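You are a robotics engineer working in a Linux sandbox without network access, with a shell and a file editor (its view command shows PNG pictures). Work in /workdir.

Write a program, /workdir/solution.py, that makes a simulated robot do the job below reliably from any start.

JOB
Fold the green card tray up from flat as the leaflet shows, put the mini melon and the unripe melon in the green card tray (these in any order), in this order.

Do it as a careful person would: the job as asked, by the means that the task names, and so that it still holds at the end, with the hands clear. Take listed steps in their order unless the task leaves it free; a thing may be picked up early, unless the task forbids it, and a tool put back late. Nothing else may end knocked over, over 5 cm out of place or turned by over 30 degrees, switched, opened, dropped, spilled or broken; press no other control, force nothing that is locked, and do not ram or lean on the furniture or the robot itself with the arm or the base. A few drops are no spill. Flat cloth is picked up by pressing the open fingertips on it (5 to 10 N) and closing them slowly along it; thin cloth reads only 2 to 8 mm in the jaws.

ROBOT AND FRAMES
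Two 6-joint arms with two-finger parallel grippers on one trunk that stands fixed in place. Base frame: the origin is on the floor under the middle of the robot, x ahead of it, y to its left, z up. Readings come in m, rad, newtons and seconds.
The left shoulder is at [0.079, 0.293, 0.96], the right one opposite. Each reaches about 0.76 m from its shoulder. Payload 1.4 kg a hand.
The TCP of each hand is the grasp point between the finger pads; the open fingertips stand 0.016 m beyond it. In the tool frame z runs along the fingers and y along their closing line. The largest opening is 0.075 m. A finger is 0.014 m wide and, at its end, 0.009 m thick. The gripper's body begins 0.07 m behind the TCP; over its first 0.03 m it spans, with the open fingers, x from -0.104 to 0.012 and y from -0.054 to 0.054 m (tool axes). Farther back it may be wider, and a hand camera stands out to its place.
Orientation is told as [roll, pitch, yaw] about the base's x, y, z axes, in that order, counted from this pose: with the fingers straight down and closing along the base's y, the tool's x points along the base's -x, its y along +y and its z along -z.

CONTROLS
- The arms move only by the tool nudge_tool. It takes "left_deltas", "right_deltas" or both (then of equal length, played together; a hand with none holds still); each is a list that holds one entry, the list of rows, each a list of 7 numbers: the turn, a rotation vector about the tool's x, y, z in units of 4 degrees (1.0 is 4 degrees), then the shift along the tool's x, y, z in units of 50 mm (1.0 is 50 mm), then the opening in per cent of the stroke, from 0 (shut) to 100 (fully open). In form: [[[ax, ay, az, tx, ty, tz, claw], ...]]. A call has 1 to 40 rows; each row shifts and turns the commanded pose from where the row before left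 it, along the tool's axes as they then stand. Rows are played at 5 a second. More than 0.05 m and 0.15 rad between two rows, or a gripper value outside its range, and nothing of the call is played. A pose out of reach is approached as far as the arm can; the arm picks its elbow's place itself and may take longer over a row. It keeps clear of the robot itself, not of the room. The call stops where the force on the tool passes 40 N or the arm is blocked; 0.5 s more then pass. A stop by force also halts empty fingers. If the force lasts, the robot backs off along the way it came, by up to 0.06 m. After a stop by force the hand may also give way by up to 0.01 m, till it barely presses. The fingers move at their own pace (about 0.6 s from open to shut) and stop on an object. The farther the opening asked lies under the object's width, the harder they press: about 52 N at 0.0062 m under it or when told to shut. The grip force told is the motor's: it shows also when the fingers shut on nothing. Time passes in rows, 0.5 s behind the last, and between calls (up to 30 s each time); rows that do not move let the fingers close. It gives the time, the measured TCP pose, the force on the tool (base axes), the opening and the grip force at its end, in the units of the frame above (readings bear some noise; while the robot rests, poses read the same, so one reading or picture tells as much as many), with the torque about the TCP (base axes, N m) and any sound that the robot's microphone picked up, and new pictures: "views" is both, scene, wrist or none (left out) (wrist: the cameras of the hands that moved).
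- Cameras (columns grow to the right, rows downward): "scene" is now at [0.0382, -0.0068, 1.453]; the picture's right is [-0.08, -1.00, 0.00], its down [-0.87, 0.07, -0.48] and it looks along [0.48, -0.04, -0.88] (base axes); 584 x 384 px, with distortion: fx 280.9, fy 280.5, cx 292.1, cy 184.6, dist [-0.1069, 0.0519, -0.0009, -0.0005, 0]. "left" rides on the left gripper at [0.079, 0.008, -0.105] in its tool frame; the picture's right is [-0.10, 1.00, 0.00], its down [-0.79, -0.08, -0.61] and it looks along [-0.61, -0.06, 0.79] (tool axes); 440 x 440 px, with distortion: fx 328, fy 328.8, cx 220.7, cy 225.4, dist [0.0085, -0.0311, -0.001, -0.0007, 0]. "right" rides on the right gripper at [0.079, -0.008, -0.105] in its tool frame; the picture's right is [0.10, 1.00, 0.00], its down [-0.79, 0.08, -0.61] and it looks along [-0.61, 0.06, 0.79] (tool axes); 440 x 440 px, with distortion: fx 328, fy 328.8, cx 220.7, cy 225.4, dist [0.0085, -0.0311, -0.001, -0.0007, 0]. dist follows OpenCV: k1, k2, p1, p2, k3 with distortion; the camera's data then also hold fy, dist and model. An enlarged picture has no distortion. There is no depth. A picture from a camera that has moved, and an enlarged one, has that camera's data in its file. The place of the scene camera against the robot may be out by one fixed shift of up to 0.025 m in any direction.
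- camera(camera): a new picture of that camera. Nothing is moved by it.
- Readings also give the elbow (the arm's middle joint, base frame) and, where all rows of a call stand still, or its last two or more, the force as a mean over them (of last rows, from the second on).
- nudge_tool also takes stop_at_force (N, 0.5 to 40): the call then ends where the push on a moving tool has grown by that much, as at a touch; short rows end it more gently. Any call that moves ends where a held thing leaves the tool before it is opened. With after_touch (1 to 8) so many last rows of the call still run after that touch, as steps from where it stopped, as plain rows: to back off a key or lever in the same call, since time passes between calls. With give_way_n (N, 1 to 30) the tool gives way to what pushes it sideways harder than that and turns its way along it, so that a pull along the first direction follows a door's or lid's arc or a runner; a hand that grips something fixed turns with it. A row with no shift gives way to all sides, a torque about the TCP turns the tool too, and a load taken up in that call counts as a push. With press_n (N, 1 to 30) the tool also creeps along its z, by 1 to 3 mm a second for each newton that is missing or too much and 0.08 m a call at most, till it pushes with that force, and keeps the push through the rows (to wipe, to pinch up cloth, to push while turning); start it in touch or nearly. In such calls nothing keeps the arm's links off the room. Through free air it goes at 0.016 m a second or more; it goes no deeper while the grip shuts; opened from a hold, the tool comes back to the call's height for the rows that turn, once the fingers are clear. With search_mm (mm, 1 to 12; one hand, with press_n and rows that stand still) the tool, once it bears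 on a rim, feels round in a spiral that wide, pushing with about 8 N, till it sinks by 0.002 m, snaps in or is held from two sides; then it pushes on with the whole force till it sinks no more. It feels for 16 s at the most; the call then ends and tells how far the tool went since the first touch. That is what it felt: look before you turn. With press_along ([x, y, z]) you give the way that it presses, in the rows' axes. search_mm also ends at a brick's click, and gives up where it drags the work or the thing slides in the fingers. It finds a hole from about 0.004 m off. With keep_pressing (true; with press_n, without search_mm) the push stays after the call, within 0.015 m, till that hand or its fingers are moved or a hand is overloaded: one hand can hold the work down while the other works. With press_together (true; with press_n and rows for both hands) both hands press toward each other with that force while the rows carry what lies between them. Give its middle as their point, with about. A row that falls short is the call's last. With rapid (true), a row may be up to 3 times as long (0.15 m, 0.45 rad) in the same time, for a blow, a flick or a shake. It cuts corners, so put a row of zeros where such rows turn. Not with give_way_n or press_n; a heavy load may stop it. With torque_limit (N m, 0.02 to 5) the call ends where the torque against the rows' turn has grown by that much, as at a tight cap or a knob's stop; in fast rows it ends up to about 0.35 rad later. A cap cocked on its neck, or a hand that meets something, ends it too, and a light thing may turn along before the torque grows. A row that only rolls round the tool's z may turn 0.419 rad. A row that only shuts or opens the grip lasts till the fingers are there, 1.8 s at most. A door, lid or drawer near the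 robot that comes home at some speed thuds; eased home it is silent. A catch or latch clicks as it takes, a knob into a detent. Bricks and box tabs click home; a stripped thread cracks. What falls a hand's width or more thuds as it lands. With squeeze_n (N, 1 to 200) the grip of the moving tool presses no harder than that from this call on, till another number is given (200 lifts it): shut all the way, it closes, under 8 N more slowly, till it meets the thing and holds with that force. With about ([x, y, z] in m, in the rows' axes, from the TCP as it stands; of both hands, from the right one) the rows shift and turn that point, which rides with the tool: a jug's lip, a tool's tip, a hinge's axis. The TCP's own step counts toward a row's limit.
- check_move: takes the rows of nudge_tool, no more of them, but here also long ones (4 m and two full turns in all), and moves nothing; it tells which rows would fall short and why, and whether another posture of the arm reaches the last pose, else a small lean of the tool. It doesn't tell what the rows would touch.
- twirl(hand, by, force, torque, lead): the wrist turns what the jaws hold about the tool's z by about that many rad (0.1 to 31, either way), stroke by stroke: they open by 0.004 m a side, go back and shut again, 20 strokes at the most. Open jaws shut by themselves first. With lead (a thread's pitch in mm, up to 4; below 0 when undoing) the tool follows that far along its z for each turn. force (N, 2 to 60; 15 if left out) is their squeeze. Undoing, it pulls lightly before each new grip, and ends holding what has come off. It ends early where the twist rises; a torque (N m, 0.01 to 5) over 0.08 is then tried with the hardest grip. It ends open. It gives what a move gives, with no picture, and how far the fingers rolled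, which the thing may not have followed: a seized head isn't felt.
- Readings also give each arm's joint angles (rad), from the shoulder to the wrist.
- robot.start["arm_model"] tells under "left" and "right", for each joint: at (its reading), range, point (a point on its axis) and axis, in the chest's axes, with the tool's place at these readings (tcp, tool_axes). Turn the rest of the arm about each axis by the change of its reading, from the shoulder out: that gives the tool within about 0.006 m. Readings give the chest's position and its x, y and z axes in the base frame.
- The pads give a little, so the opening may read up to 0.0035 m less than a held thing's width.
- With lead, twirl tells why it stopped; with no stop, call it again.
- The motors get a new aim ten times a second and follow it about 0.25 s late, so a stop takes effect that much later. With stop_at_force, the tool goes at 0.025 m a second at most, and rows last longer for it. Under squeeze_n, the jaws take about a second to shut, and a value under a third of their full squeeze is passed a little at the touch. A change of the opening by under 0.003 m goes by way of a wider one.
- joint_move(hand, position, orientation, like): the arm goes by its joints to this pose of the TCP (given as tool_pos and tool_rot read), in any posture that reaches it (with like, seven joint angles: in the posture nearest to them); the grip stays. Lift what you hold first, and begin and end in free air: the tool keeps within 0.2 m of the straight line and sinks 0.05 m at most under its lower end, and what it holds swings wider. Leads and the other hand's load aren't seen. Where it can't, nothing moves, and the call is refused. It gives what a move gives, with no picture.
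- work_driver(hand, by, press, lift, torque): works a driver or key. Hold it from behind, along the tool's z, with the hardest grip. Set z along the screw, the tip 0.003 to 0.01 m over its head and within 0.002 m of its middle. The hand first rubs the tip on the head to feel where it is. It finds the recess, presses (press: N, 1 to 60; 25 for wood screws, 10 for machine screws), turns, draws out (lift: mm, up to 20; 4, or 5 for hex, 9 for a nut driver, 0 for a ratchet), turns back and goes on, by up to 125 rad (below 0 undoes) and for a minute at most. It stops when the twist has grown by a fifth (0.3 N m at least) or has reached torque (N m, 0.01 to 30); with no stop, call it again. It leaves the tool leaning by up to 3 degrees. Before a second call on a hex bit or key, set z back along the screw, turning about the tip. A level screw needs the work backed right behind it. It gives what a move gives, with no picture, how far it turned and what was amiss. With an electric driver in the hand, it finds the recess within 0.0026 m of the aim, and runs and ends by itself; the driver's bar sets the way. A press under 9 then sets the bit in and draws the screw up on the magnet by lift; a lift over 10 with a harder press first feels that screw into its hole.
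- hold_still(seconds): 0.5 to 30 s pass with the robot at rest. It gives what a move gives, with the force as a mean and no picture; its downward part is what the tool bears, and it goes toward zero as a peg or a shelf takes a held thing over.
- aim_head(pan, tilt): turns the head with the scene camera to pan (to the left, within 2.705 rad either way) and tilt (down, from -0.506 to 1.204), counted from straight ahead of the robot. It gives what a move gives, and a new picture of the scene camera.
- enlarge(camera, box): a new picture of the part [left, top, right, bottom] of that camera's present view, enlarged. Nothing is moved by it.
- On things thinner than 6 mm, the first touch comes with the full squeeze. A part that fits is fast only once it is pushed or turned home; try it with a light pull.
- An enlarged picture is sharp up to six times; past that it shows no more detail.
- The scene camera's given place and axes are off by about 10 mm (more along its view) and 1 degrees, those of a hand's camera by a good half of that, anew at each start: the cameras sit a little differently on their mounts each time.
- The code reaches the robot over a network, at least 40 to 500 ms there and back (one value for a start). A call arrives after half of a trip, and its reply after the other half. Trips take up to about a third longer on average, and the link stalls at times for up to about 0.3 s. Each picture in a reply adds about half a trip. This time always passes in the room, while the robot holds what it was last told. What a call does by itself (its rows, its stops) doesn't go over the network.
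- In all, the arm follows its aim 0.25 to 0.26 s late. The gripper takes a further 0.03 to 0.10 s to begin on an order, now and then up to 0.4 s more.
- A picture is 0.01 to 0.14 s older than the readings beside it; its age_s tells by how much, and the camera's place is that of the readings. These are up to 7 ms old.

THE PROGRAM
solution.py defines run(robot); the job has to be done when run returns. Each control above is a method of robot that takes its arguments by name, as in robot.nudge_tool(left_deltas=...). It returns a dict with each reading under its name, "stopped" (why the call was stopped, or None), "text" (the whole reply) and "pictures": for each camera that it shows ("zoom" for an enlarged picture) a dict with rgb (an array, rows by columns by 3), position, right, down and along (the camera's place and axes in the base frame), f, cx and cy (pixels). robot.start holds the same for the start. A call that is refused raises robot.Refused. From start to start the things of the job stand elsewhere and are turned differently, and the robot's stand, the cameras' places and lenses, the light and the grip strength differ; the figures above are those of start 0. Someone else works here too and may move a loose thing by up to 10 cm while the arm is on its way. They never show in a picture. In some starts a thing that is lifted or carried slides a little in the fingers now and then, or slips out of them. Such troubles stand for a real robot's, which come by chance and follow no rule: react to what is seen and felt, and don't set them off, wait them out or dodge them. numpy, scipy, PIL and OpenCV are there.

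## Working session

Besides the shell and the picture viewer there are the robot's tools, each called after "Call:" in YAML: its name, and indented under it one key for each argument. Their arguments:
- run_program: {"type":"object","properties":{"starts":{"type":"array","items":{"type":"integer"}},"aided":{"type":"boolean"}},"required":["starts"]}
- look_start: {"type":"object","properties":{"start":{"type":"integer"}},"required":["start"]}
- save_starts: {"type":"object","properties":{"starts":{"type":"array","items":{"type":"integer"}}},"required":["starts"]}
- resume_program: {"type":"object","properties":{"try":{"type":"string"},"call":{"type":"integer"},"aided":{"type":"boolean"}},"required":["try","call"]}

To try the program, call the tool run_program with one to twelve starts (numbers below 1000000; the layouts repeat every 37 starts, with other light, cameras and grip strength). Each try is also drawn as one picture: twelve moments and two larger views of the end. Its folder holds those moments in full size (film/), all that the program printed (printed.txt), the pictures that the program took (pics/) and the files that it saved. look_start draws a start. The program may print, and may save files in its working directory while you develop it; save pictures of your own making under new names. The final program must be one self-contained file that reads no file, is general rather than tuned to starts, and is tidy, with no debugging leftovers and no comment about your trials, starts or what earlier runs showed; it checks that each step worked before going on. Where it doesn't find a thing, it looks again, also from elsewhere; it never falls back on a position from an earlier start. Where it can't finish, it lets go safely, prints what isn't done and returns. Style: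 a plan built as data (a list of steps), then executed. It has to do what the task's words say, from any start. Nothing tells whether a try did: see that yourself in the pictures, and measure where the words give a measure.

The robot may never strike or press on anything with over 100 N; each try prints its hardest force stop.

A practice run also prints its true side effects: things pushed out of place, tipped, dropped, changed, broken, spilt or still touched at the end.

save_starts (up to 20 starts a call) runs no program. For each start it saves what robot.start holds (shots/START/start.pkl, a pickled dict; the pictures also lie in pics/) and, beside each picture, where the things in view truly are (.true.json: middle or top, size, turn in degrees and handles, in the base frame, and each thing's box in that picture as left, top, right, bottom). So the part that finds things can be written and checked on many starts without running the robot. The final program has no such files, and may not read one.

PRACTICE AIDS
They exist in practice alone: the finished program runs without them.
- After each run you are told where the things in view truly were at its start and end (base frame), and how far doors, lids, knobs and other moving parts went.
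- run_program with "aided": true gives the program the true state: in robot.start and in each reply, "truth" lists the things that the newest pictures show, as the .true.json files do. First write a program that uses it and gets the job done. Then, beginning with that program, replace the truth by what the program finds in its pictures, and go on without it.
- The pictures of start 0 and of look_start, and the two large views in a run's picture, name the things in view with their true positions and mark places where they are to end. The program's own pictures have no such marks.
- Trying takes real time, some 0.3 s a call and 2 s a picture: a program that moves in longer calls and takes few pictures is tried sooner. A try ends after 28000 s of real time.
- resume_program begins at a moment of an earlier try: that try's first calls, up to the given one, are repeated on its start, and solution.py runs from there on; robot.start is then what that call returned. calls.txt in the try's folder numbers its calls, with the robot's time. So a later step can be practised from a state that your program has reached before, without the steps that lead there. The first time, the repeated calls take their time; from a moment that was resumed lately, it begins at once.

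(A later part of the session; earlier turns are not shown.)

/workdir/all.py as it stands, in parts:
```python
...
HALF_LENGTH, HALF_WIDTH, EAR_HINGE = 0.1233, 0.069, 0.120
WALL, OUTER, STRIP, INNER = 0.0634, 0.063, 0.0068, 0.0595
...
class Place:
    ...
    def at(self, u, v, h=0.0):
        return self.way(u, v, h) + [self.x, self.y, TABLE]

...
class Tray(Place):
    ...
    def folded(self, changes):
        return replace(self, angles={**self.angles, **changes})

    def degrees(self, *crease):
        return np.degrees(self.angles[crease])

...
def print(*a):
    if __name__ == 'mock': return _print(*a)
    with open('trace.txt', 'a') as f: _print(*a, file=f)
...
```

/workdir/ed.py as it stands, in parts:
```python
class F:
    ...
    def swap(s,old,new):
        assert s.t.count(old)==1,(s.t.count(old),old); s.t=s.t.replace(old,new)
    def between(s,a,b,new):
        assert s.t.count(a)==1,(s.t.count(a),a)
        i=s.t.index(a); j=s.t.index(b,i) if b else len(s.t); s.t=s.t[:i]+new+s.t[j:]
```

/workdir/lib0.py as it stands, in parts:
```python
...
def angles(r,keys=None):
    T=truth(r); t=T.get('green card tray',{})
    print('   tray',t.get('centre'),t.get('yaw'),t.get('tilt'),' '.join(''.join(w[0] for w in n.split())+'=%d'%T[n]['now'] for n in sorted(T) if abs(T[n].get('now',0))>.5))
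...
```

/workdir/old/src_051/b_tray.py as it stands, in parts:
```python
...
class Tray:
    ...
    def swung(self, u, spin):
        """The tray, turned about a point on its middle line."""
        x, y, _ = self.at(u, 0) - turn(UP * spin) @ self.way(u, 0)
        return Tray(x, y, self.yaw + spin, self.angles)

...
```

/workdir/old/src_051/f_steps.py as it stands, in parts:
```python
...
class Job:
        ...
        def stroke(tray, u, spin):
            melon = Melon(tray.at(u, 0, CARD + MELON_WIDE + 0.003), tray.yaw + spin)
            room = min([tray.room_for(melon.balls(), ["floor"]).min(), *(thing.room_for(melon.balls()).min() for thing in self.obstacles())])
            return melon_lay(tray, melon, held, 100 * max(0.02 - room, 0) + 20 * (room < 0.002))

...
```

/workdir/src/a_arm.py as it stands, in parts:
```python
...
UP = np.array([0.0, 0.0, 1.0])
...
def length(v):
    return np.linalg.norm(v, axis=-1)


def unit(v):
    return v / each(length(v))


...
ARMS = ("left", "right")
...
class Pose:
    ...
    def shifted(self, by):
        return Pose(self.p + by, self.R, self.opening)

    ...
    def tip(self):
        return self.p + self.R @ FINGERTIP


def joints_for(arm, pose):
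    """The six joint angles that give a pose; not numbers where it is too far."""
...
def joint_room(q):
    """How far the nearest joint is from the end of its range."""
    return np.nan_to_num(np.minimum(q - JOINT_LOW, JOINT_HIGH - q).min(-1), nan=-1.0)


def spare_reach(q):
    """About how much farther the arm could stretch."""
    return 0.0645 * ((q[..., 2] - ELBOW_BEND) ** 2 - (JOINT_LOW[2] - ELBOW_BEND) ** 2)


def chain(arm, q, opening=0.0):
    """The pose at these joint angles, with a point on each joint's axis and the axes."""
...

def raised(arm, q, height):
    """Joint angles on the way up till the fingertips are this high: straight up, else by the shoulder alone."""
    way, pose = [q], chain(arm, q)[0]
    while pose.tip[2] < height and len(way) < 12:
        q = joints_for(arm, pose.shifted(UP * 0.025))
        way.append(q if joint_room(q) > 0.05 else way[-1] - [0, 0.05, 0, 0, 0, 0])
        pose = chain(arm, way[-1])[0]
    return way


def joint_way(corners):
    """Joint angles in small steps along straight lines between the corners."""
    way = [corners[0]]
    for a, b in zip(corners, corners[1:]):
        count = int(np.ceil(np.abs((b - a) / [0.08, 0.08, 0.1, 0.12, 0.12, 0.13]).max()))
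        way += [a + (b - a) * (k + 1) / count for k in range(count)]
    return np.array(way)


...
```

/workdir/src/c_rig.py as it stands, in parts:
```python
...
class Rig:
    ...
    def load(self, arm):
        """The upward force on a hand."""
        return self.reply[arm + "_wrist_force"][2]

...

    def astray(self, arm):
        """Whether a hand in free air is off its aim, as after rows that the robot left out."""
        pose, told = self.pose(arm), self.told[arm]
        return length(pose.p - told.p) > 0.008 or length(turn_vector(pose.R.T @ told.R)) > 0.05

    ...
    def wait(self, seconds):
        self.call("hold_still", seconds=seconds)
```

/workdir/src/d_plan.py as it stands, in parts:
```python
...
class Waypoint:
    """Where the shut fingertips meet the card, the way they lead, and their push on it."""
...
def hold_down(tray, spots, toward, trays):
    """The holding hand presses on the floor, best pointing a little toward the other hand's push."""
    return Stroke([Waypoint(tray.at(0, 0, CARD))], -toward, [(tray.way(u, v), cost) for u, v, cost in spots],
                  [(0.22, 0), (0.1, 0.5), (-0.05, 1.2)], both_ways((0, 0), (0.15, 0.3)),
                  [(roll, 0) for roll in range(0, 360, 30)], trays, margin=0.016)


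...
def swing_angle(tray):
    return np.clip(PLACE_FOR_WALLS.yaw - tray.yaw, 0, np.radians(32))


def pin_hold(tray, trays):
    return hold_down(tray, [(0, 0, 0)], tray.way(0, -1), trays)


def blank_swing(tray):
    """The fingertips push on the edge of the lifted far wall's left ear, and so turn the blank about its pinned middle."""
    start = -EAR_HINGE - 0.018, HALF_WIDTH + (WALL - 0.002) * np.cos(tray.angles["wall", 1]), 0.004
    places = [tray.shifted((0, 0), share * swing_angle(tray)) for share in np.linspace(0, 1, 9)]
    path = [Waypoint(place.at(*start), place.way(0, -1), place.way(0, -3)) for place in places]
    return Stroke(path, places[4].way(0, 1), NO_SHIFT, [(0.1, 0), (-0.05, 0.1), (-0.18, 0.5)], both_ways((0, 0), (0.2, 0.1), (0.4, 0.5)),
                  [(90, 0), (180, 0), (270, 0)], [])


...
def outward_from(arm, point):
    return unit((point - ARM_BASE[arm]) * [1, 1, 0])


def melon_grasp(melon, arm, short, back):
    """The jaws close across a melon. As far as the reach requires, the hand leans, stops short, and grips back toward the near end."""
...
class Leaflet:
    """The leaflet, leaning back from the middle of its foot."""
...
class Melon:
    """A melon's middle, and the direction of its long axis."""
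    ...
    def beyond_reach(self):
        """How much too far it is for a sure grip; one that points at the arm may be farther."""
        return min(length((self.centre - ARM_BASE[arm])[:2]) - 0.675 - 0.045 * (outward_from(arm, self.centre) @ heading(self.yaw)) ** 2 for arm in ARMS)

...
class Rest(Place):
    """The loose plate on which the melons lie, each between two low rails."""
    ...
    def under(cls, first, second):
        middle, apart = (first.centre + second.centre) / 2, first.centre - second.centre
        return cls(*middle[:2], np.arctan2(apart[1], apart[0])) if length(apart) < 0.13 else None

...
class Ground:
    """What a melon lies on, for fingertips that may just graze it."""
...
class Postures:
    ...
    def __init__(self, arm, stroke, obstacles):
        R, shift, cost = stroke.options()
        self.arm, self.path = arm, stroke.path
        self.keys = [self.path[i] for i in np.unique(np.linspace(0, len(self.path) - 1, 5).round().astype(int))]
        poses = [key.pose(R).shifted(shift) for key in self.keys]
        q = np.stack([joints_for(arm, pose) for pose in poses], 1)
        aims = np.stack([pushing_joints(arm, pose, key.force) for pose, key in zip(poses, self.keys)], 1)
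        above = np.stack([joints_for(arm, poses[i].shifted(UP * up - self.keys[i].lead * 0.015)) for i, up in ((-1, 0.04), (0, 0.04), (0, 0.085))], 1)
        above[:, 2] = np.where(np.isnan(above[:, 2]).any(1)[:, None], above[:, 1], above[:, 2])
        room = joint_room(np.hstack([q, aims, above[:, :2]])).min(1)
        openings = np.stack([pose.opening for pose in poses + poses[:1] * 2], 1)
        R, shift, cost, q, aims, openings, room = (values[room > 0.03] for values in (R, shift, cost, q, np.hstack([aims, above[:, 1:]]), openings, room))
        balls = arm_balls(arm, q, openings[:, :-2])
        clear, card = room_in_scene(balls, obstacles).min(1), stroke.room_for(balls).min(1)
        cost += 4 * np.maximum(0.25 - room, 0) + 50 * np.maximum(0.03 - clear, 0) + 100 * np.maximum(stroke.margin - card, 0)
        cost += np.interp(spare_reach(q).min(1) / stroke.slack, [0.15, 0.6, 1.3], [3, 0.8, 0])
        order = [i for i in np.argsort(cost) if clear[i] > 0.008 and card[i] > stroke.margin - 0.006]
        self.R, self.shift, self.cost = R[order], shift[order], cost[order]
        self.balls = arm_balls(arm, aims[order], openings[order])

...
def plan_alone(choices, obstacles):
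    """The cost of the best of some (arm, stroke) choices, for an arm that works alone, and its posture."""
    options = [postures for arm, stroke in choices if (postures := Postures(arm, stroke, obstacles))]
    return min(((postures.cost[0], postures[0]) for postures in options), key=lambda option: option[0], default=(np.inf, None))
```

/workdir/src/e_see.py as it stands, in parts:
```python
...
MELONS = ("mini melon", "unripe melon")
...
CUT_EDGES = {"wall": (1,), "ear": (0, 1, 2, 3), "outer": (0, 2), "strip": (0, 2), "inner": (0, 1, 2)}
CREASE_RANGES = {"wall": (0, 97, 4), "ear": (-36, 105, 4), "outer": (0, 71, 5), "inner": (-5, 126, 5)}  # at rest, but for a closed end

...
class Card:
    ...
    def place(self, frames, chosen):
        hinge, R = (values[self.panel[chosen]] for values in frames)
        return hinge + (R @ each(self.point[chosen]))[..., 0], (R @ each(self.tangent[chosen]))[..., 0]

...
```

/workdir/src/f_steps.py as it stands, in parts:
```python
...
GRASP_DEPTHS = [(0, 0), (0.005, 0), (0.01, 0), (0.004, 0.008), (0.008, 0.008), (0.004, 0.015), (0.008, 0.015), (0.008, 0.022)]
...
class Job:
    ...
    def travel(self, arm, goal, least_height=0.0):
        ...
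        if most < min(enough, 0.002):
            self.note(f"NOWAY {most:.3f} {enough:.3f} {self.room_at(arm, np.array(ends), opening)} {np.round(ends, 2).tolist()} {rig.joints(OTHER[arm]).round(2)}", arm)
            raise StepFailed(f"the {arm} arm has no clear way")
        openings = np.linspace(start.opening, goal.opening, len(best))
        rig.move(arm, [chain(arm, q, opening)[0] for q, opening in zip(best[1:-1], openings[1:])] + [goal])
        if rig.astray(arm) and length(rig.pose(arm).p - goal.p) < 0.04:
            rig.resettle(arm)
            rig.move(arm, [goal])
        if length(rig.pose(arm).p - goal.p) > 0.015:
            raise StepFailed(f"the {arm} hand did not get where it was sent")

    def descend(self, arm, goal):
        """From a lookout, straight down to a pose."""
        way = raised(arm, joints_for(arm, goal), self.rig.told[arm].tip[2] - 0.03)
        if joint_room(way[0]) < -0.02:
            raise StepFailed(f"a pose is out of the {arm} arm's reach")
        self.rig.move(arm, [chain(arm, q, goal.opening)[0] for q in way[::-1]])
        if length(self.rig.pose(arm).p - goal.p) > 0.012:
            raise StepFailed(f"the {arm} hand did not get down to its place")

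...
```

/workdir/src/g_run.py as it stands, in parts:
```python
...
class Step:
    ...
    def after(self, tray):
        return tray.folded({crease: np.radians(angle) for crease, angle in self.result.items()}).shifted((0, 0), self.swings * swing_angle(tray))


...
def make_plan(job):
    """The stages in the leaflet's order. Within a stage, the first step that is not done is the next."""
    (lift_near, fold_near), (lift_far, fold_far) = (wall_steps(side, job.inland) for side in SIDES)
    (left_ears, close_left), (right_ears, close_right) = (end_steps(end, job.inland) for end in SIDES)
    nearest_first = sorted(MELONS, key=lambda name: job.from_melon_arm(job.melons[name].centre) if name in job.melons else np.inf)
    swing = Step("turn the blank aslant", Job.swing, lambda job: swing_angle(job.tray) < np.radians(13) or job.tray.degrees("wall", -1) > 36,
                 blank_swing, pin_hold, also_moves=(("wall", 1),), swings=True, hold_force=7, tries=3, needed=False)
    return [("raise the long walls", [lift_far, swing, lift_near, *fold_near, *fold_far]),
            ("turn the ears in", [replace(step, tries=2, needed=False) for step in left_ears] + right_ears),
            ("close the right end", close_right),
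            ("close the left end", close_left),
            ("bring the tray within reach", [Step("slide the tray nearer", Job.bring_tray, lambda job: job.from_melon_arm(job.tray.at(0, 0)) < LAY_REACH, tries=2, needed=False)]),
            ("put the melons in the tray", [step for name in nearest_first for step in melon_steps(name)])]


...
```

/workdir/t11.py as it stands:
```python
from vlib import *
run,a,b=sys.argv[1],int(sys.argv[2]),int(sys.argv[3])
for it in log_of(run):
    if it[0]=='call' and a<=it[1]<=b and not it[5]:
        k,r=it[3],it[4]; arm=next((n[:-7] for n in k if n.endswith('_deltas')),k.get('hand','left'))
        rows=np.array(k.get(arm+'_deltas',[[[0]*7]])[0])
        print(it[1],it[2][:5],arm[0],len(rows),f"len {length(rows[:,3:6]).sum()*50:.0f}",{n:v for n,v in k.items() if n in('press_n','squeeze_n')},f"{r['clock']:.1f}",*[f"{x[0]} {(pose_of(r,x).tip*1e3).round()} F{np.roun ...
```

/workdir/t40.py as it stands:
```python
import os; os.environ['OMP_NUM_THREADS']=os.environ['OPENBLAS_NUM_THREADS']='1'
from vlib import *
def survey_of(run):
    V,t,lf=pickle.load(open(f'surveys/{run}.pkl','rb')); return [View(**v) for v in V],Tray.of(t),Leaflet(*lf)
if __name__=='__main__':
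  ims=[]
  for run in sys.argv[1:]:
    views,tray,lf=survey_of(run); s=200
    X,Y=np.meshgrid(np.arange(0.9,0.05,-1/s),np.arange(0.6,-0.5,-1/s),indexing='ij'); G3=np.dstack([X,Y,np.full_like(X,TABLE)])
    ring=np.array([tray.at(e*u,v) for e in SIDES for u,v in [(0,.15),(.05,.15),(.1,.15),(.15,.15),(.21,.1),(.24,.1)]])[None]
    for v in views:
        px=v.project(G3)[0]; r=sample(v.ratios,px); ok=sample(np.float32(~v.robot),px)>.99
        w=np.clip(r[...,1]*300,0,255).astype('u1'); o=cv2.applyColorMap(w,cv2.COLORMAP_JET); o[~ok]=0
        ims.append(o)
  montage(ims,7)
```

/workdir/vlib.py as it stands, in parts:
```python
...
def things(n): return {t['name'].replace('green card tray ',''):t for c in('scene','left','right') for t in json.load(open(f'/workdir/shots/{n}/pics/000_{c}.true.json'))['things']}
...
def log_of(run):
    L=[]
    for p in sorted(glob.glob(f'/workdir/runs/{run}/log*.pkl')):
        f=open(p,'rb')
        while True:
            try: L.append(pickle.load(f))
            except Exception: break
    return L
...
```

```bash
cd /workdir && python3 t11.py 055_start63 45 80 | cut -c1-170; ls runs/055_start63/ runs/055_start63/film; cat sh.py
```

```text
45 nudge r 5 len 0 {'press_n': 24.0} 138.0 l [ 321.  411. 1068.] F[-0.  1. -1.] w74.7 g0 r [449. 134. 743.] F[-6. -2. 24.] w0.0 g44 
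46 nudge l 15 len 433 {} 142.2 l [613. 171. 888.] F[-1.  0. -1.] w74.7 g0 r [450. 134. 743.] F[-9. -3. 24.] w0.0 g44 
51 nudge l 2 len 0 {} 147.6 l [618. 170. 894.] F[-7.  1. -0.] w0.0 g44 r [450. 134. 743.] F[-8. -3. 24.] w0.0 g44 
52 nudge l 6 len 158 {} 150.1 l [630. 170. 764.] F[-10.   7.  22.] w0.0 g44 r [451. 134. 743.] F[-10.  -4.  26.] w0.0 g44 
53 nudge l 2 len 0 {} 151.4 l [623. 173. 746.] F[-7.  1.  2.] w0.0 g45 r [454. 135. 743.] F[-7. -2. 23.] w0.0 g45 
54 nudge l 7 len 88 {} 154.2 l [627. 171. 833.] F[-8.  2. -0.] w0.0 g45 r [455. 135. 743.] F[-10.  -4.  26.] w0.0 g44 
55 nudge r 2 len 0 {} 155.6 l [625. 171. 831.] F[-8.  1.  1.] w0.0 g45 r [455. 135. 743.] F[-9. -3. 25.] w0.0 g44 
56 nudge r 8 len 100 {} 158.1 l [625. 171. 831.] F[-6.  1. -1.] w0.0 g44 r [453. 133. 819.] F[ 5.  7. -1.] w0.0 g44 
57 joint l 1 len 0 {} 159.3 l [625. 172. 831.] F[-5.  0. -0.] w0.0 g45 r [453. 133. 819.] F[-1.  1. -1.] w0.0 g44 
58 nudge l 16 len 473 {} 163.4 l [ 321.  408. 1065.] F[ 1. -1. -1.] w74.9 g0 r [454. 133. 819.] F[-0. -0. -1.] w0.0 g44 
59 joint r 1 len 0 {} 164.5 l [ 321.  408. 1066.] F[-1. -0. -2.] w74.9 g0 r [454. 133. 819.] F[-0.  1.  0.] w0.0 g45 
60 nudge r 30 len 543 {} 171.5 l [ 321.  408. 1067.] F[ 0.  0. -1.] w74.9 g0 r [ 342. -286. 1068.] F[-1.  0. -2.] w75.3 g0 
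64 nudge r 30 len 514 {} 181.2 l [ 321.  408. 1067.] F[ 1.  0. -0.] w74.9 g0 r [455. 141. 902.] F[-4. -6. -1.] w75.3 g0 
67 nudge r 2 len 0 {} 184.5 l [ 321.  408. 1067.] F[ 1. -1.  0.] w74.9 g0 r [455. 141. 903.] F[-3. -6. -0.] w0.2 g39 
68 nudge r 6 len 138 {} 186.6 l [ 321.  408. 1067.] F[ 1. -1.  0.] w74.9 g0 r [453. 140. 765.] F[-0. -0.  1.] w0.2 g40 
69 nudge r 2 len 18 {} 188.0 l [ 321.  408. 1067.] F[ 1. -1. -0.] w74.9 g0 r [453. 138. 748.] F[-2. -3.  5.] w0.2 g39 
70 nudge r 5 len 0 {'press_n': 14.3} 189.9 l [ 321.  408. 1067.] F[-0. -0. -1.] w74.9 g0 r [453. 137. 745.] F[-7. -5. 14.] w0.2 g39 
71 nudge r 5 len 0 {'press_n': 24.0} 191.8 l [ 321.  408. 1067.] F[1. 0. 0.] w74.9 g0 r [454. 137. 743.] F[-8. -1. 25.] w0.2 g39 
72 nudge l 16 len 420 {} 196.5 l [608. 199. 888.] F[ 6.  0. -1.] w74.9 g0 r [454. 137. 743.] F[-9. -2. 24.] w0.2 g39 
73 nudge l 2 len 0 {} 198.3 l [609. 199. 891.] F[ 3. -2. -0.] w74.9 g0 r [455. 137. 743.] F[-8. -2. 24.] w0.2 g39 
74 nudge r 2 len 0 {} 199.7 l [609. 199. 891.] F[3. 0. 0.] w74.9 g0 r [455. 137. 743.] F[-9. -2. 25.] w0.2 g39 
75 nudge r 10 len 125 {} 202.6 l [608. 199. 890.] F[ 3. -0.  0.] w74.9 g0 r [458. 138. 851.] F[-4. -6. -1.] w0.2 g40 
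76 joint l 1 len 0 {} 203.8 l [608. 199. 888.] F[ 4. -1. -1.] w74.9 g0 r [458. 138. 852.] F[-4. -6. -0.] w0.2 g39 
77 nudge l 16 len 417 {} 208.4 l [ 329.  411. 1067.] F[-1. -1. -3.] w74.9 g0 r [456. 137. 851.] F[0. 2. 0.] w0.2 g40 
78 joint r 1 len 0 {} 209.5 l [ 326.  410. 1067.] F[-0. -0. -2.] w74.9 g0 r [456. 137. 852.] F[-3. -4. -1.] w0.2 g40 
79 nudge r 30 len 533 {} 216.5 l [ 327.  410. 1069.] F[-1. -1. -3.] w74.9 g0 r [ 344. -286. 1068.] F[ 2. -0.  1.] w75.3 g0 
runs/055_start63/:
calls.txt
film
film.png
log00.pkl
log01.pkl
pics
printed.txt
solution.py
trace.txt

runs/055_start63/film:
00_0s.png
01_28s.png
02_64s.png
03_114s.png
04_144s.png
05_183s.png
06_246s.png
07_304s.png
08_353s.png
09_436s.png
10_564s.png
11_644s.png
"""sh.py RUN_startN cols scale n1 n2 ... | a-b : montage of logged pictures"""
from vlib import *
run=sys.argv[1]; S=shots_of(run); ns=[]
for a in sys.argv[4:]:
    if '-' in a: lo,hi=map(int,a.split('-')); ns+=[n for n in S if lo<=n<=hi]
    else: ns.append(int(a))
ims=[]
for n in ns:
    im=decode(S[n][1])['rgb'][...,::-1]; s=float(sys.argv[3])*440/max(im.shape[:2])
    im=cv2.resize(im,None,fx=s,fy=s,interpolation=cv2.INTER_AREA).copy(); cv2.putText(im,f'{n} {S[n][0]}',(4,16),0,.5,(255,255,255),1); ims.append(im)
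montage(ims,int(sys.argv[2])); print(ns)
```

```bash
cd /workdir && python3 - <<'E'
from vlib import *
for it in log_of('055_start63'):
    if it[0]=='call' and it[1] in (46,51,52,53,54,58,72,73,76,77,78):
        r=it[4]; print(it[1],np.round(r['left_joint angles'],2),np.round(r['left_ft_torque'],2),np.round(r['left_elbow'],3),r['stopped'])
E
python3 sh.py 055_start63 4 0.8 47-50 61-63; grep -n "^7[237] \|^7[237]\b" runs/055_start63/calls.txt | cut -c1-200
```

```text
46 [0.09 1.14 0.   0.46 1.36 1.35 1.83] [ 0.06  0.06 -0.02] [0.32  0.28  1.072] None
51 [0.09 1.11 0.   0.5  1.31 1.35 1.83] [ 0.03 -0.04 -0.02] [0.315 0.279 1.079] None
52 [0.07 1.28 0.   0.69 0.98 1.31 1.83] [ 0.19  0.12 -0.03] [0.33  0.28  1.037] None
53 [0.08 1.3  0.   0.7  0.98 1.35 1.83] [-0.05  0.04 -0.07] [0.339 0.276 1.032] None
54 [0.09 1.18 0.   0.6  1.16 1.38 1.83] [0. 0. 0.] [0.32  0.275 1.062] None
58 [-0.39 -0.06  0.    1.47  1.39  1.57  0.01] [0.03 0.01 0.05] [0.065 0.301 1.227] None
72 [0.03 1.18 0.   0.36 1.45 1.34 1.75] [0.01 0.09 0.02] [0.327 0.292 1.06 ] stopped in row 16 (left hand): the arm was blocked; the commanded pose is now the measured one
73 [0.03 1.18 0.   0.35 1.45 1.34 1.75] [-0.03 -0.05  0.02] [0.327 0.292 1.06 ] stopped in row 2 (left hand): the arm was blocked; the commanded pose is now the measured one
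76 [0.03 1.19 0.   0.36 1.45 1.34 1.75] [-0.01 -0.02  0.02] [0.326 0.29  1.06 ] None
77 [-0.39 -0.05  0.    1.46  1.36  1.57  0.01] [ 0.04 -0.01 -0.01] [0.064 0.305 1.224] stopped in row 16 (left hand): the arm was blocked; the commanded pose is now the measured one
78 [-0.39 -0.05  0.    1.46  1.38  1.57  0.01] [-0.02 -0.05 -0.01] [0.064 0.305 1.224] None
[47, 48, 49, 50, 61, 62, 63]
72:72 196.5 s nudge_tool
73:73 198.3 s nudge_tool
77:77 208.4 s nudge_tool
```

View /workdir/v/a.png

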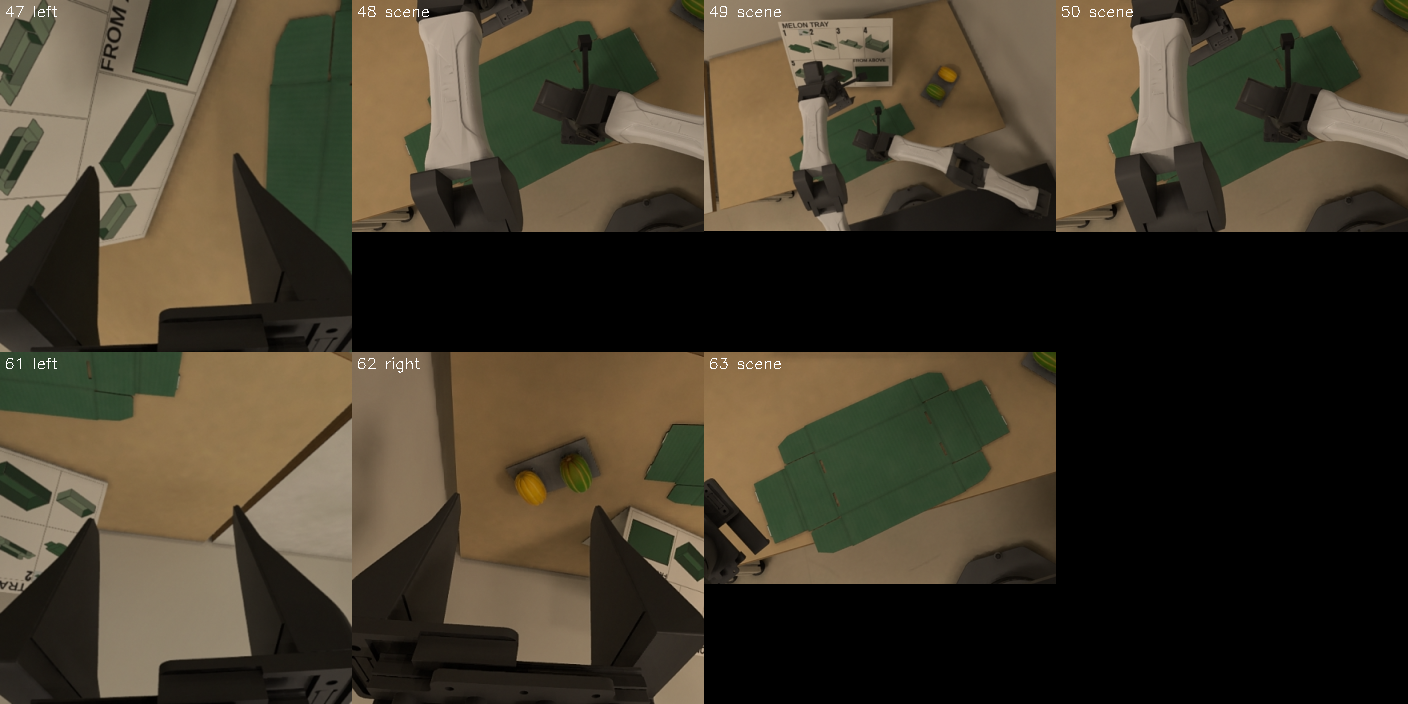

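```bash
cd /workdir && python3 - <<'E'
from ed import F
with F('src/a_arm.py') as f:
    f.between('''def raised(arm, q, height):''','''def joint_way(''','''def raised(arm, q, height):
    """Joint angles on the way up till the fingertips are this high: straight up, but by the shoulder alone where that would
    stretch the arm too far, for then it follows poorly."""
    way, pose = [q], chain(arm, q)[0]
    while pose.tip[2] < height and len(way) < 12:
        q = joints_for(arm, pose.shifted(UP * 0.025))
        way.append(q if joint_room(q) > 0.05 and q[2] > min(way[0][2], 0.6) else way[-1] - [0, 0.05, 0, 0, 0, 0])
        pose = chain(arm, way[-1])[0]
    return way


''')
with F('src/c_rig.py') as f:
    f.swap('''    def astray(self, arm):''','''    def arrives(self, arm, goal, within):
        """Whether a hand is so near its goal; one that is not is given a moment more."""
        if length(self.pose(arm).p - goal.p) > within:
            self.wait(1)
        return length(self.pose(arm).p - goal.p) <= within

    def astray(self, arm):''')
with F('src/d_plan.py') as f:
    f.swap('''        R, shift, cost, q, aims, openings, room = (values[room > 0.03] for values in (R, shift, cost, q, np.hstack([aims, above[:, 1:]]), openings, room))
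''','''        cost += np.interp(spare_reach(np.hstack([q, before])).min(1) / stroke.slack, [0.15, 0.6, 1.3], [3, 0.8, 0])
        R, shift, cost, q, aims, openings, room = (values[room > 0.03] for values in (R, shift, cost, q, np.hstack([aims, above[:, 1:]]), openings, room))
''')
    f.swap('''        cost += np.interp(spare_reach(q).min(1) / stroke.slack, [0.15, 0.6, 1.3], [3, 0.8, 0])
''','')
    f.swap('''        room = joint_room(np.hstack([q, aims, above[:, :2]])).min(1)
''','''        before = joints_for(arm, poses[0].shifted(-self.keys[0].lead * 0.012))[:, None]
        room = joint_room(np.hstack([q, aims, before, above[:, :2]])).min(1)
''')
    f.between('''def pin_hold(''','''    path = [Waypoint(place.at(*start)''','''def swung(tray, share=1.0):
    """The blank, turned aslant about a spot toward its right end."""
    turned = tray.shifted((0, 0), share * swing_angle(tray))
    return turned.shifted(tray.way(0.06, 0) - turned.way(0.06, 0))


def pin_hold(tray, trays):
    return hold_down(tray, [(u, 0, 8 * u) for u in (0, 0.04, 0.08)], tray.way(0, -1), trays)


def blank_swing(tray):
    """The fingertips push on the edge of the lifted far wall's left ear, and so turn the pinned blank."""
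    start = -EAR_HINGE - 0.018, HALF_WIDTH + (WALL - 0.002) * np.cos(tray.angles["wall", 1]), 0.004
    places = [swung(tray, share) for share in np.linspace(0, 1, 9)]
''')
with F('src/g_run.py') as f:
    f.swap("return tray.folded({crease: np.radians(angle) for crease, angle in self.result.items()}).shifted((0, 0), self.swings * swing_angle(tray))",
           "return swung(tray) if self.swings else tray.folded({crease: np.radians(angle) for crease, angle in self.result.items()})")
    f.swap('''lambda job: swing_angle(job.tray) < np.radians(13) or job.tray.degrees("wall", -1) > 36,''','''lambda job: abs(np.degrees(job.tray.yaw) + 90) > 20 or lift_near.done(job),''')
with F('src/f_steps.py') as f:
    f.swap("        if length(rig.pose(arm).p - goal.p) > 0.015:","        if not rig.arrives(arm, goal, 0.015):")
    f.swap("        if length(self.rig.pose(arm).p - goal.p) > 0.012:","        if not self.rig.arrives(arm, goal, 0.012):")
with F('src/e_see.py') as f:
    f.swap('"ear": (-36, 105, 4)','"ear": (-44, 105, 4)')
E
./mk.sh dev.py; cat > t45.py <<'E'
from t40 import *
lf=pickle.load(open('leaf.pkl','rb'))
def grasp(m,others):
    out=[]
    for arm in ARMS:
        c,p=plan_alone([(arm,melon_grasp(m.shifted(outward_from(arm,m.centre)*.01),arm,s,b)) for s,b in GRASP_DEPTHS],[Ground(m.centre[2]-.031),*others])
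        if p: out.append((c,f"{arm[0]}{c:.1f}"))
    return min(out)[1] if out else '--'
for N in range(37):
    T=things(N); ms=[Melon(np.array(T[k]['centre']),np.radians(T[k]['yaw'])) for k in MELONS]; rest=Rest.under(*ms)
    for m,o in (ms,ms[::-1]):
        if m.beyond_reach()>-0.012:
            inw=unit((rest.at(0,0)-m.centre)*[1,1,0]); L=[Leaflet(*lf[N])]
            print(N,m.centre[:2],f"{np.degrees(m.yaw)%180:.0f}",f"now {m.beyond_reach()*1e3:.0f} {grasp(m,L)}",*[f"| {d*1e3:.0f}: {m.shifted(inw*d).beyond_reach()*1e3:.0f} {grasp(m.shifted(inw*d),L)}" for d in (.034,.065,.1,-.05)],f"other {o.beyond_reach()*1e3:.0f}")
E
python3 t45.py; python3 tr.py 053 0,11,14,17,18,29,33,34 | grep -E "^---|roll|pick" | sed -E 's/ off \[[^]]*\] -?[0-9]+//g; s/stage [12][^;]*;//g; s/close \[[^]]*\] ?;//g' | cut -c1-330
```

```text
0 [ 0.764 -0.124] 106 now 51 r7.6 | 34: 17 r5.6 | 65: -14 r3.2 | 100: -49 r2.4 | -50: 101 -- other -49
4 [ 0.72 -0.02] 9 now -0 r3.4 | 34: -9 r2.7 | 65: -15 r2.6 | 100: -20 r2.2 | -50: -1 l2.8 other -20
5 [ 0.726 -0.048] 124 now 35 r5.8 | 34: 1 r3.8 | 65: -29 r2.6 | 100: -63 r1.6 | -50: 70 -- other -62
7 [ 0.755 -0.154] 23 now -8 r2.8 | 34: -14 r2.6 | 65: -17 r2.5 | 100: -19 r2.4 | -50: 3 r3.6 other -19
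11 [ 0.802 -0.215] 111 now 69 -- | 34: 36 r5.9 | 65: 6 r4.0 | 100: -28 r2.7 | -50: 118 -- other -28
14 [ 0.719 -0.007] 151 now 7 r4.4 | 34: 11 l4.7 | 65: 17 l6.0 | 100: 25 l7.6 | -50: -12 r2.4 other 24
14 [0.769 0.079] 151 now 24 l7.5 | 34: 17 l6.0 | 65: 12 l4.7 | 100: 7 r4.4 | -50: 39 -- other 7
15 [ 0.739 -0.233] 111 now 4 r3.9 | 34: -29 r2.6 | 65: -59 r1.9 | 100: -93 r1.1 | -50: 53 -- other -92
17 [ 0.769 -0.203] 69 now 30 r4.8 | 34: -0 r3.2 | 65: -27 r2.2 | 100: -58 r1.4 | -50: 75 -- other -57
18 [ 0.756 -0.081] 3 now 12 r4.3 | 34: 3 r3.7 | 65: -3 r3.3 | 100: -9 r2.8 | -50: 29 -- other -9
18 [ 0.76 -0.18] 3 now -9 r2.8 | 34: -3 r3.3 | 65: 3 r3.7 | 100: 13 r4.3 | -50: -14 r2.7 other 12
21 [0.712 0.023] 162 now -11 l2.7 | 34: -8 l2.9 | 65: -18 r2.0 | 100: -43 r1.3 | -50: -13 l2.8 other -43
24 [ 0.743 -0.227] 70 now 3 r3.6 | 34: -28 r2.5 | 65: -56 r1.5 | 100: -87 r1.0 | -50: 49 r7.7 other -87
29 [ 0.77  -0.179] 65 now 31 r4.5 | 34: 2 r3.0 | 65: -23 r2.1 | 100: -52 r1.5 | -50: 73 -- other -51
33 [ 0.755 -0.153] 58 now 14 r3.5 | 34: -11 r2.4 | 65: -34 r1.7 | 100: -58 r1.3 | -50: 52 -- other -57
34 [ 0.752 -0.062] 61 now 32 r5.2 | 34: 8 r3.2 | 65: -12 r2.3 | 100: -35 r1.5 | -50: 68 -- other -34
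35 [ 0.744 -0.258] 80 now 8 r4.1 | 34: -25 r2.9 | 65: -55 r2.0 | 100: -89 r1.1 | -50: 57 -- other -88
--- 0
#23 34s pick up unripe melon; melons m [.769 -.134 .771] u [.672 -.159 .772]; grasp r 5/0 tilt 22 slope 21 cam .1 skew 13;  grasp r 5/0 tilt 22 slope 21 cam .1 skew 13;   grasp r 5/0 tilt 22 slope 21 cam .1 skew 14;   grasp r 5/0 tilt 22 slope 21 cam .1 skew 14; stage 3 lag [2 1 -1] now [-0 1 -1] r [421 128 19] F[2 3 0] w74.9; g
#51 166s roll mini melon nearer; melons m [.769 -.134 .771] u [.354 .019 .772]; roll r 0/26 tilt 64 slope 63 cam .1 skew 9;  roll r 0/26 tilt 68 slope 67 cam .1 skew 7; rolled r [441 175 49] F[2 3 0] w.0; melons m [.736 -.141 .771] u [.354 .019 .772]
#59 188s roll mini melon nearer; melons m [.736 -.142 .771] u [.354 .019 .772]; roll r 0/26 tilt 64 slope 63 cam .1 skew 9;  roll r 0/26 tilt 64 slope 63 cam .1 skew 7; rolled r [423 146 46] F[1 2 0] w.0; melons m [.704 -.148 .771] u [.354 .019 .772]
#67 210s pick up mini melon; melons m [.704 -.148 .771] u [.354 .019 .772]; grasp r 10/0 tilt 30 slope 29 cam .1 skew 13;  grasp r 10/0 tilt 30 slope 29 cam .1 skew 12;   grasp r 10/0 tilt 30 slope 29 cam .1 skew 12;   grasp r 10/0 tilt 36 slope 35 cam .1 skew 11; stage 3 lag [1 1 -2] now [0 -1 1] r [435 164 26] F[-5 -7 4] w74.9
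--- 11
#23 30s pick up unripe melon; melons m [.8 -.223 .771] u [.706 -.255 .771]; grasp r 0/0 tilt 30 slope 29 cam .1 skew 2;  grasp r 10/0 tilt 32 slope 25 cam .3 skew 1;   grasp r 5/0 tilt 32 slope 25 cam .3 skew 1;   grasp r 5/0 tilt 32 slope 25 cam .3 skew 0; stage 3 lag [-2 2 -3] now [2 -1 1] r [448 -138 30] F[-7 -7 1] w75.2; gri
#52 136s roll mini melon nearer; melons m [.8 -.223 .771] u [.444 .045 .772]; roll r 0/26 tilt 72 slope 72 cam .1 skew 10;  roll r 0/26 tilt 68 slope 68 cam .1 skew 11; rolled r [484 -95 78] F[1 0 4] w.0; melons m [.769 -.234 .771] u [.444 .045 .772]
#60 155s roll mini melon nearer; melons m [.769 -.234 .771] u [.444 .045 .772]; roll r 0/26 tilt 64 slope 63 cam .1 skew 15;  roll r 0/26 tilt 64 slope 63 cam .1 skew 14; rolled r [461 -119 75] F[3 2 2] w.0; melons m [.741 -.242 .771] u [.444 .045 .772]
#68 174s pick up mini melon; melons m [.741 -.242 .771] u [.444 .045 .772]; grasp r 5/0 tilt 41 slope 40 cam .2 skew 6;  grasp r 10/0 tilt 36 slope 35 cam .1 skew 6;   grasp r 10/0 tilt 36 slope 35 cam .1 skew 5;   grasp r 10/0 tilt 36 slope 35 cam .1 skew 5; stage 3 lag [-1 -1 -3] now [0 -1 0] r [472 -110 35] F[-7 -7 2] w74.4; 
--- 14
#23 31s pick up mini melon; melons m [.725 -.004 .771] u [.777 .082 .771]; grasp r 4/8 tilt 60 slope 39 cam -.6 skew 12;  grasp r 8/8 tilt 61 slope 32 cam -.7 skew 19;   grasp r 8/8 tilt 61 slope 32 cam -.7 skew 14;   grasp r 8/8 tilt 60 slope 25 cam -.8 skew 2; stage 3 lag [1 0 -2] now [4 -3 0] r [430 215 45] F[-2 -10 4] w75.1;
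#53 145s roll unripe melon nearer; melons m [.326 .166 .771] u [.778 .083 .771]; roll l 0/22 tilt 72 slope 72 cam .1 skew 16;  roll l 0/22 tilt 72 slope 72 cam .1 skew 15; rolled l [432 282 59] F[-3 -1 5] w.0; melons m [.327 .166 .771] u [.78 .083 .771]
#61 165s roll unripe melon nearer; melons m [.327 .166 .771] u [.78 .083 .771]; roll l 0/22 tilt 72 slope 72 cam .1 skew 15;  roll l 0/22 tilt 72 slope 72 cam .1 skew 15; rolled l [432 279 59] F[-3 -1 5] w.1; melons m [.327 .166 .771] u [.78 .083 .771]
#69 184s roll unripe melon nearer; melons m [.327 .166 .771] u [.78 .083 .771]; roll l 0/22 tilt 72 slope 72 cam .1 skew 16;  roll l 0/16 tilt 72 slope 72 cam .1 skew 16; rolled l [428 287 59] F[2 4 3] w.0; melons m [.327 .166 .771] u [.782 .082 .771]
#77 204s pick up unripe melon; melons m [.327 .166 .771] u [.782 .082 .771]; !! no hand can reach unripe melon
#83 208s pick up unripe melon; melons m [.327 .166 .771] u [.781 .082 .771]; !! no hand can reach unripe melon
#89 213s pick up unripe melon; melons m [.327 .166 .771] u [.781 .082 .771]; !! no hand can reach unripe melon; Stopped: could not pick up unripe melon Not done: put melons in tray.
--- 17
#23 35s pick up unripe melon; melons m [.765 -.214 .771] u [.673 -.175 .772]; grasp r 0/0 tilt 38 slope 27 cam -.4 skew 4;  grasp r 8/8 tilt 32 slope 21 cam -.4 skew 3;   grasp r 8/8 tilt 32 slope 21 cam -.4 skew 3;   grasp r 0/0 tilt 41 slope 12 cam -.6 skew 6; stage 3 lag [-1 -2 -3] now [-2 1 4] r [314 188 19] F[-2 -11 8] w75.
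#40 135s pick up unripe melon; melons m [.765 -.215 .771] u [.674 -.175 .772]; grasp r 0/0 tilt 38 slope 20 cam -.5 skew 7;  grasp r 0/0 tilt 41 slope 12 cam -.6 skew 7;   grasp r 0/0 tilt 41 slope 12 cam -.6 skew 10;   grasp r 0/0 tilt 41 slope 12 cam -.6 skew 16; stage 3 lag [-1 -0 -2] now [-1 -0 5] r [315 185 19] F[-2 -11 7] 
#69 212s roll mini melon nearer; melons m [.77 -.216 .771] u [.306 .069 .772]; roll r 0/25 tilt 64 slope 63 cam -.1 skew 21;  roll r 0/25 tilt 64 slope 63 cam -.1 skew 21; rolled r [364 228 71] F[2 3 3] w.1; melons m [.739 -.202 .771] u [.306 .07 .772]
#77 233s roll mini melon nearer; melons m [.739 -.202 .771] u [.306 .07 .772]; roll r 0/25 tilt 64 slope 64 cam .0 skew 12;  roll r 0/25 tilt 64 slope 64 cam .0 skew 12; rolled r [335 198 69] F[2 2 2] w.1; melons m [.71 -.192 .771] u [.306 .069 .772]
#85 255s pick up mini melon; melons m [.71 -.192 .771] u [.306 .069 .772]; grasp r 5/0 tilt 42 slope 26 cam -.5 skew 11;  grasp r 5/0 tilt 42 slope 26 cam -.5 skew 13;   grasp r 5/0 tilt 42 slope 26 cam -.5 skew 12;   grasp r 5/0 tilt 48 slope 22 cam -.6 skew 12; stage 3 lag [-1 -1 -2] now [1 2 4] r [352 215 29] F[-3 -11 6] w75.
--- 18
#23 33s pick up unripe melon; melons m [.765 -.081 .771] u [.77 -.18 .771]; grasp r 4/8 tilt 57 slope 18 cam -.8 skew 5;  grasp r 8/15 tilt 57 slope 18 cam -.8 skew 12;   grasp r 8/15 tilt 57 slope 18 cam -.8 skew 17;   grasp r 8/15 tilt 57 slope 18 cam -.8 skew 18; stage 3 lag [-1 1 -2] now [0 -0 -1] r [496 143 28] F[-4 -8 3] w
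#52 145s roll mini melon nearer; melons m [.765 -.081 .771] u [.317 .18 .772]; roll r 0/22 tilt 64 slope 63 cam .1 skew 23;  roll r 0/22 tilt 64 slope 63 cam .1 skew 22; rolled r [447 188 70] F[1 6 1] w.0; melons m [.766 -.08 .771] u [.317 .18 .772]
#60 167s roll mini melon nearer; melons m [.766 -.08 .771] u [.318 .18 .772]; roll r 0/22 tilt 64 slope 63 cam .1 skew 27;  roll r 0/22 tilt 64 slope 63 cam .1 skew 27; rolled r [447 192 67] F[3 7 2] w.0; melons m [.765 -.081 .771] u [.317 .18 .772]
#68 185s roll mini melon nearer; melons m [.765 -.081 .771] u [.317 .18 .772]; roll r 0/22 tilt 64 slope 63 cam .1 skew 23;  roll r 0/22 tilt 64 slope 63 cam .1 skew 23; rolled r [444 191 68] F[-1 5 4] w.2; melons m [.762 -.08 .771] u [.317 .18 .772]
#76 207s pick up mini melon; melons m [.762 -.08 .771] u [.317 .18 .772]; grasp r 8/15 tilt 57 slope 22 cam -.8 skew 9;  grasp r 8/15 tilt 61 slope 32 cam -.7 skew 18;   grasp r 8/15 tilt 60 slope 25 cam -.8 skew 12;   grasp r 8/15 tilt 60 slope 25 cam -.8 skew 12; stage 3 lag [-2 -0 -2] now [1 -1 1] r [415 191 32] F[-3 -8 2] w7
--- 29
#23 40s pick up unripe melon; melons m [.778 -.179 .771] u [.688 -.136 .771]; grasp r 0/0 tilt 45 slope 6 cam -.7 skew 17;  grasp r 0/0 tilt 45 slope 6 cam -.7 skew 16;   grasp r 0/0 tilt 45 slope 6 cam -.7 skew 19;   grasp r 5/0 tilt 46 slope 10 cam -.7 skew 1; stage 3 lag [-2 -0 -0] now [1 -1 2] r [361 -42 30] F[-5 -5 3] w74.8
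#52 164s roll mini melon nearer; melons m [.778 -.18 .771] u [.453 .062 .771]; roll r 0/25 tilt 64 slope 63 cam .1 skew 6;  roll r 0/25 tilt 64 slope 63 cam .1 skew 7; rolled r [405 -57 77] F[2 1 3] w.1; melons m [.748 -.167 .771] u [.453 .062 .771]
#60 187s roll mini melon nearer; melons m [.748 -.167 .771] u [.453 .062 .771]; roll r 0/25 tilt 64 slope 63 cam .1 skew 22;  roll r 0/25 tilt 64 slope 63 cam .1 skew 22; rolled r [374 -64 78] F[3 4 2] w.2; melons m [.72 -.156 .771] u [.453 .062 .771]
#68 211s pick up mini melon; melons m [.72 -.156 .771] u [.453 .062 .771]; grasp r 5/0 tilt 48 slope 22 cam -.6 skew 8;  grasp r 5/0 tilt 48 slope 22 cam -.6 skew 9;   grasp r 5/0 tilt 48 slope 22 cam -.6 skew 9;   grasp r 5/0 tilt 48 slope 22 cam -.6 skew 5; stage 3 lag [-3 -1 -3] now [-2 -1 3] r [395 -56 33] F[-7 -10 6] w74.5;
--- 33
#23 34s pick up mini melon; melons m [.68 -.106 .771] u [.763 -.16 .771]; grasp r 5/0 tilt 45 slope 6 cam -.7 skew 4;  grasp r 5/0 tilt 45 slope 6 cam -.7 skew 4;   grasp r 4/8 tilt 42 slope 7 cam -.7 skew 13;   grasp r 5/0 tilt 42 slope 7 cam -.7 skew 17; stage 3 lag [-1 0 -2] now [4 1 1] r [449 2 15] F[3 1 0] w75.0; gripped r 
#52 152s roll unripe melon nearer; melons m [.366 .111 .771] u [.764 -.16 .771]; roll r 0/25 tilt 64 slope 63 cam .1 skew 11;  roll r 0/25 tilt 64 slope 63 cam .1 skew 10; rolled r [503 -4 52] F[-3 -3 4] w.0; melons m [.366 .111 .771] u [.735 -.139 .771]
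#60 172s pick up unripe melon; melons m [.366 .11 .771] u [.735 -.139 .771]; grasp r 5/0 tilt 53 slope 18 cam -.7 skew 6;  grasp r 8/8 tilt 52 slope 28 cam -.6 skew 9;   grasp r 8/8 tilt 52 slope 28 cam -.6 skew 4;   grasp r 8/8 tilt 52 slope 28 cam -.6 skew 5; stage 3 lag [-1 1 -2] now [3 2 1] r [516 -6 18] F[2 1 2] w74.9; grip
--- 34
#23 31s pick up mini melon; melons m [.672 -.015 .771] u [.757 -.065 .771]; grasp r 5/0 tilt 46 slope 21 cam -.6 skew 2;  grasp r 5/0 tilt 49 slope 13 cam -.7 skew 11;   grasp r 5/0 tilt 49 slope 13 cam -.7 skew 13;   grasp r 4/8 tilt 49 slope 13 cam -.7 skew 2; stage 3 lag [-2 1 -2] now [2 -1 1] r [360 -168 32] F[-8 -7 1] w75.2
#53 149s roll unripe melon nearer; melons m [.415 .234 .771] u [.757 -.065 .771]; roll r 0/25 tilt 68 slope 67 cam .1 skew 10;  roll r 0/24 tilt 64 slope 63 cam .1 skew 12; rolled r [415 -185 80] F[4 1 4] w.0; melons m [.415 .233 .771] u [.728 -.051 .771]
#61 168s roll unripe melon nearer; melons m [.415 .234 .771] u [.728 -.051 .771]; roll r 0/24 tilt 64 slope 63 cam -.1 skew 12;  roll r 0/24 tilt 64 slope 63 cam -.1 skew 13; rolled r [384 -184 79] F[4 4 3] w.0; melons m [.415 .233 .771] u [.697 -.039 .771]
#69 187s pick up unripe melon; melons m [.415 .234 .771] u [.697 -.039 .771]; grasp r 5/0 tilt 49 slope 24 cam -.6 skew 8;  grasp r 5/0 tilt 53 slope 18 cam -.7 skew 8;   grasp r 8/8 tilt 53 slope 18 cam -.7 skew 3;   grasp r 5/0 tilt 54 slope 18 cam -.8 skew 7; stage 3 lag [-1 -1 -2] now [1 1 1] r [395 -176 34] F[-8 -6 2] w75.1
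```

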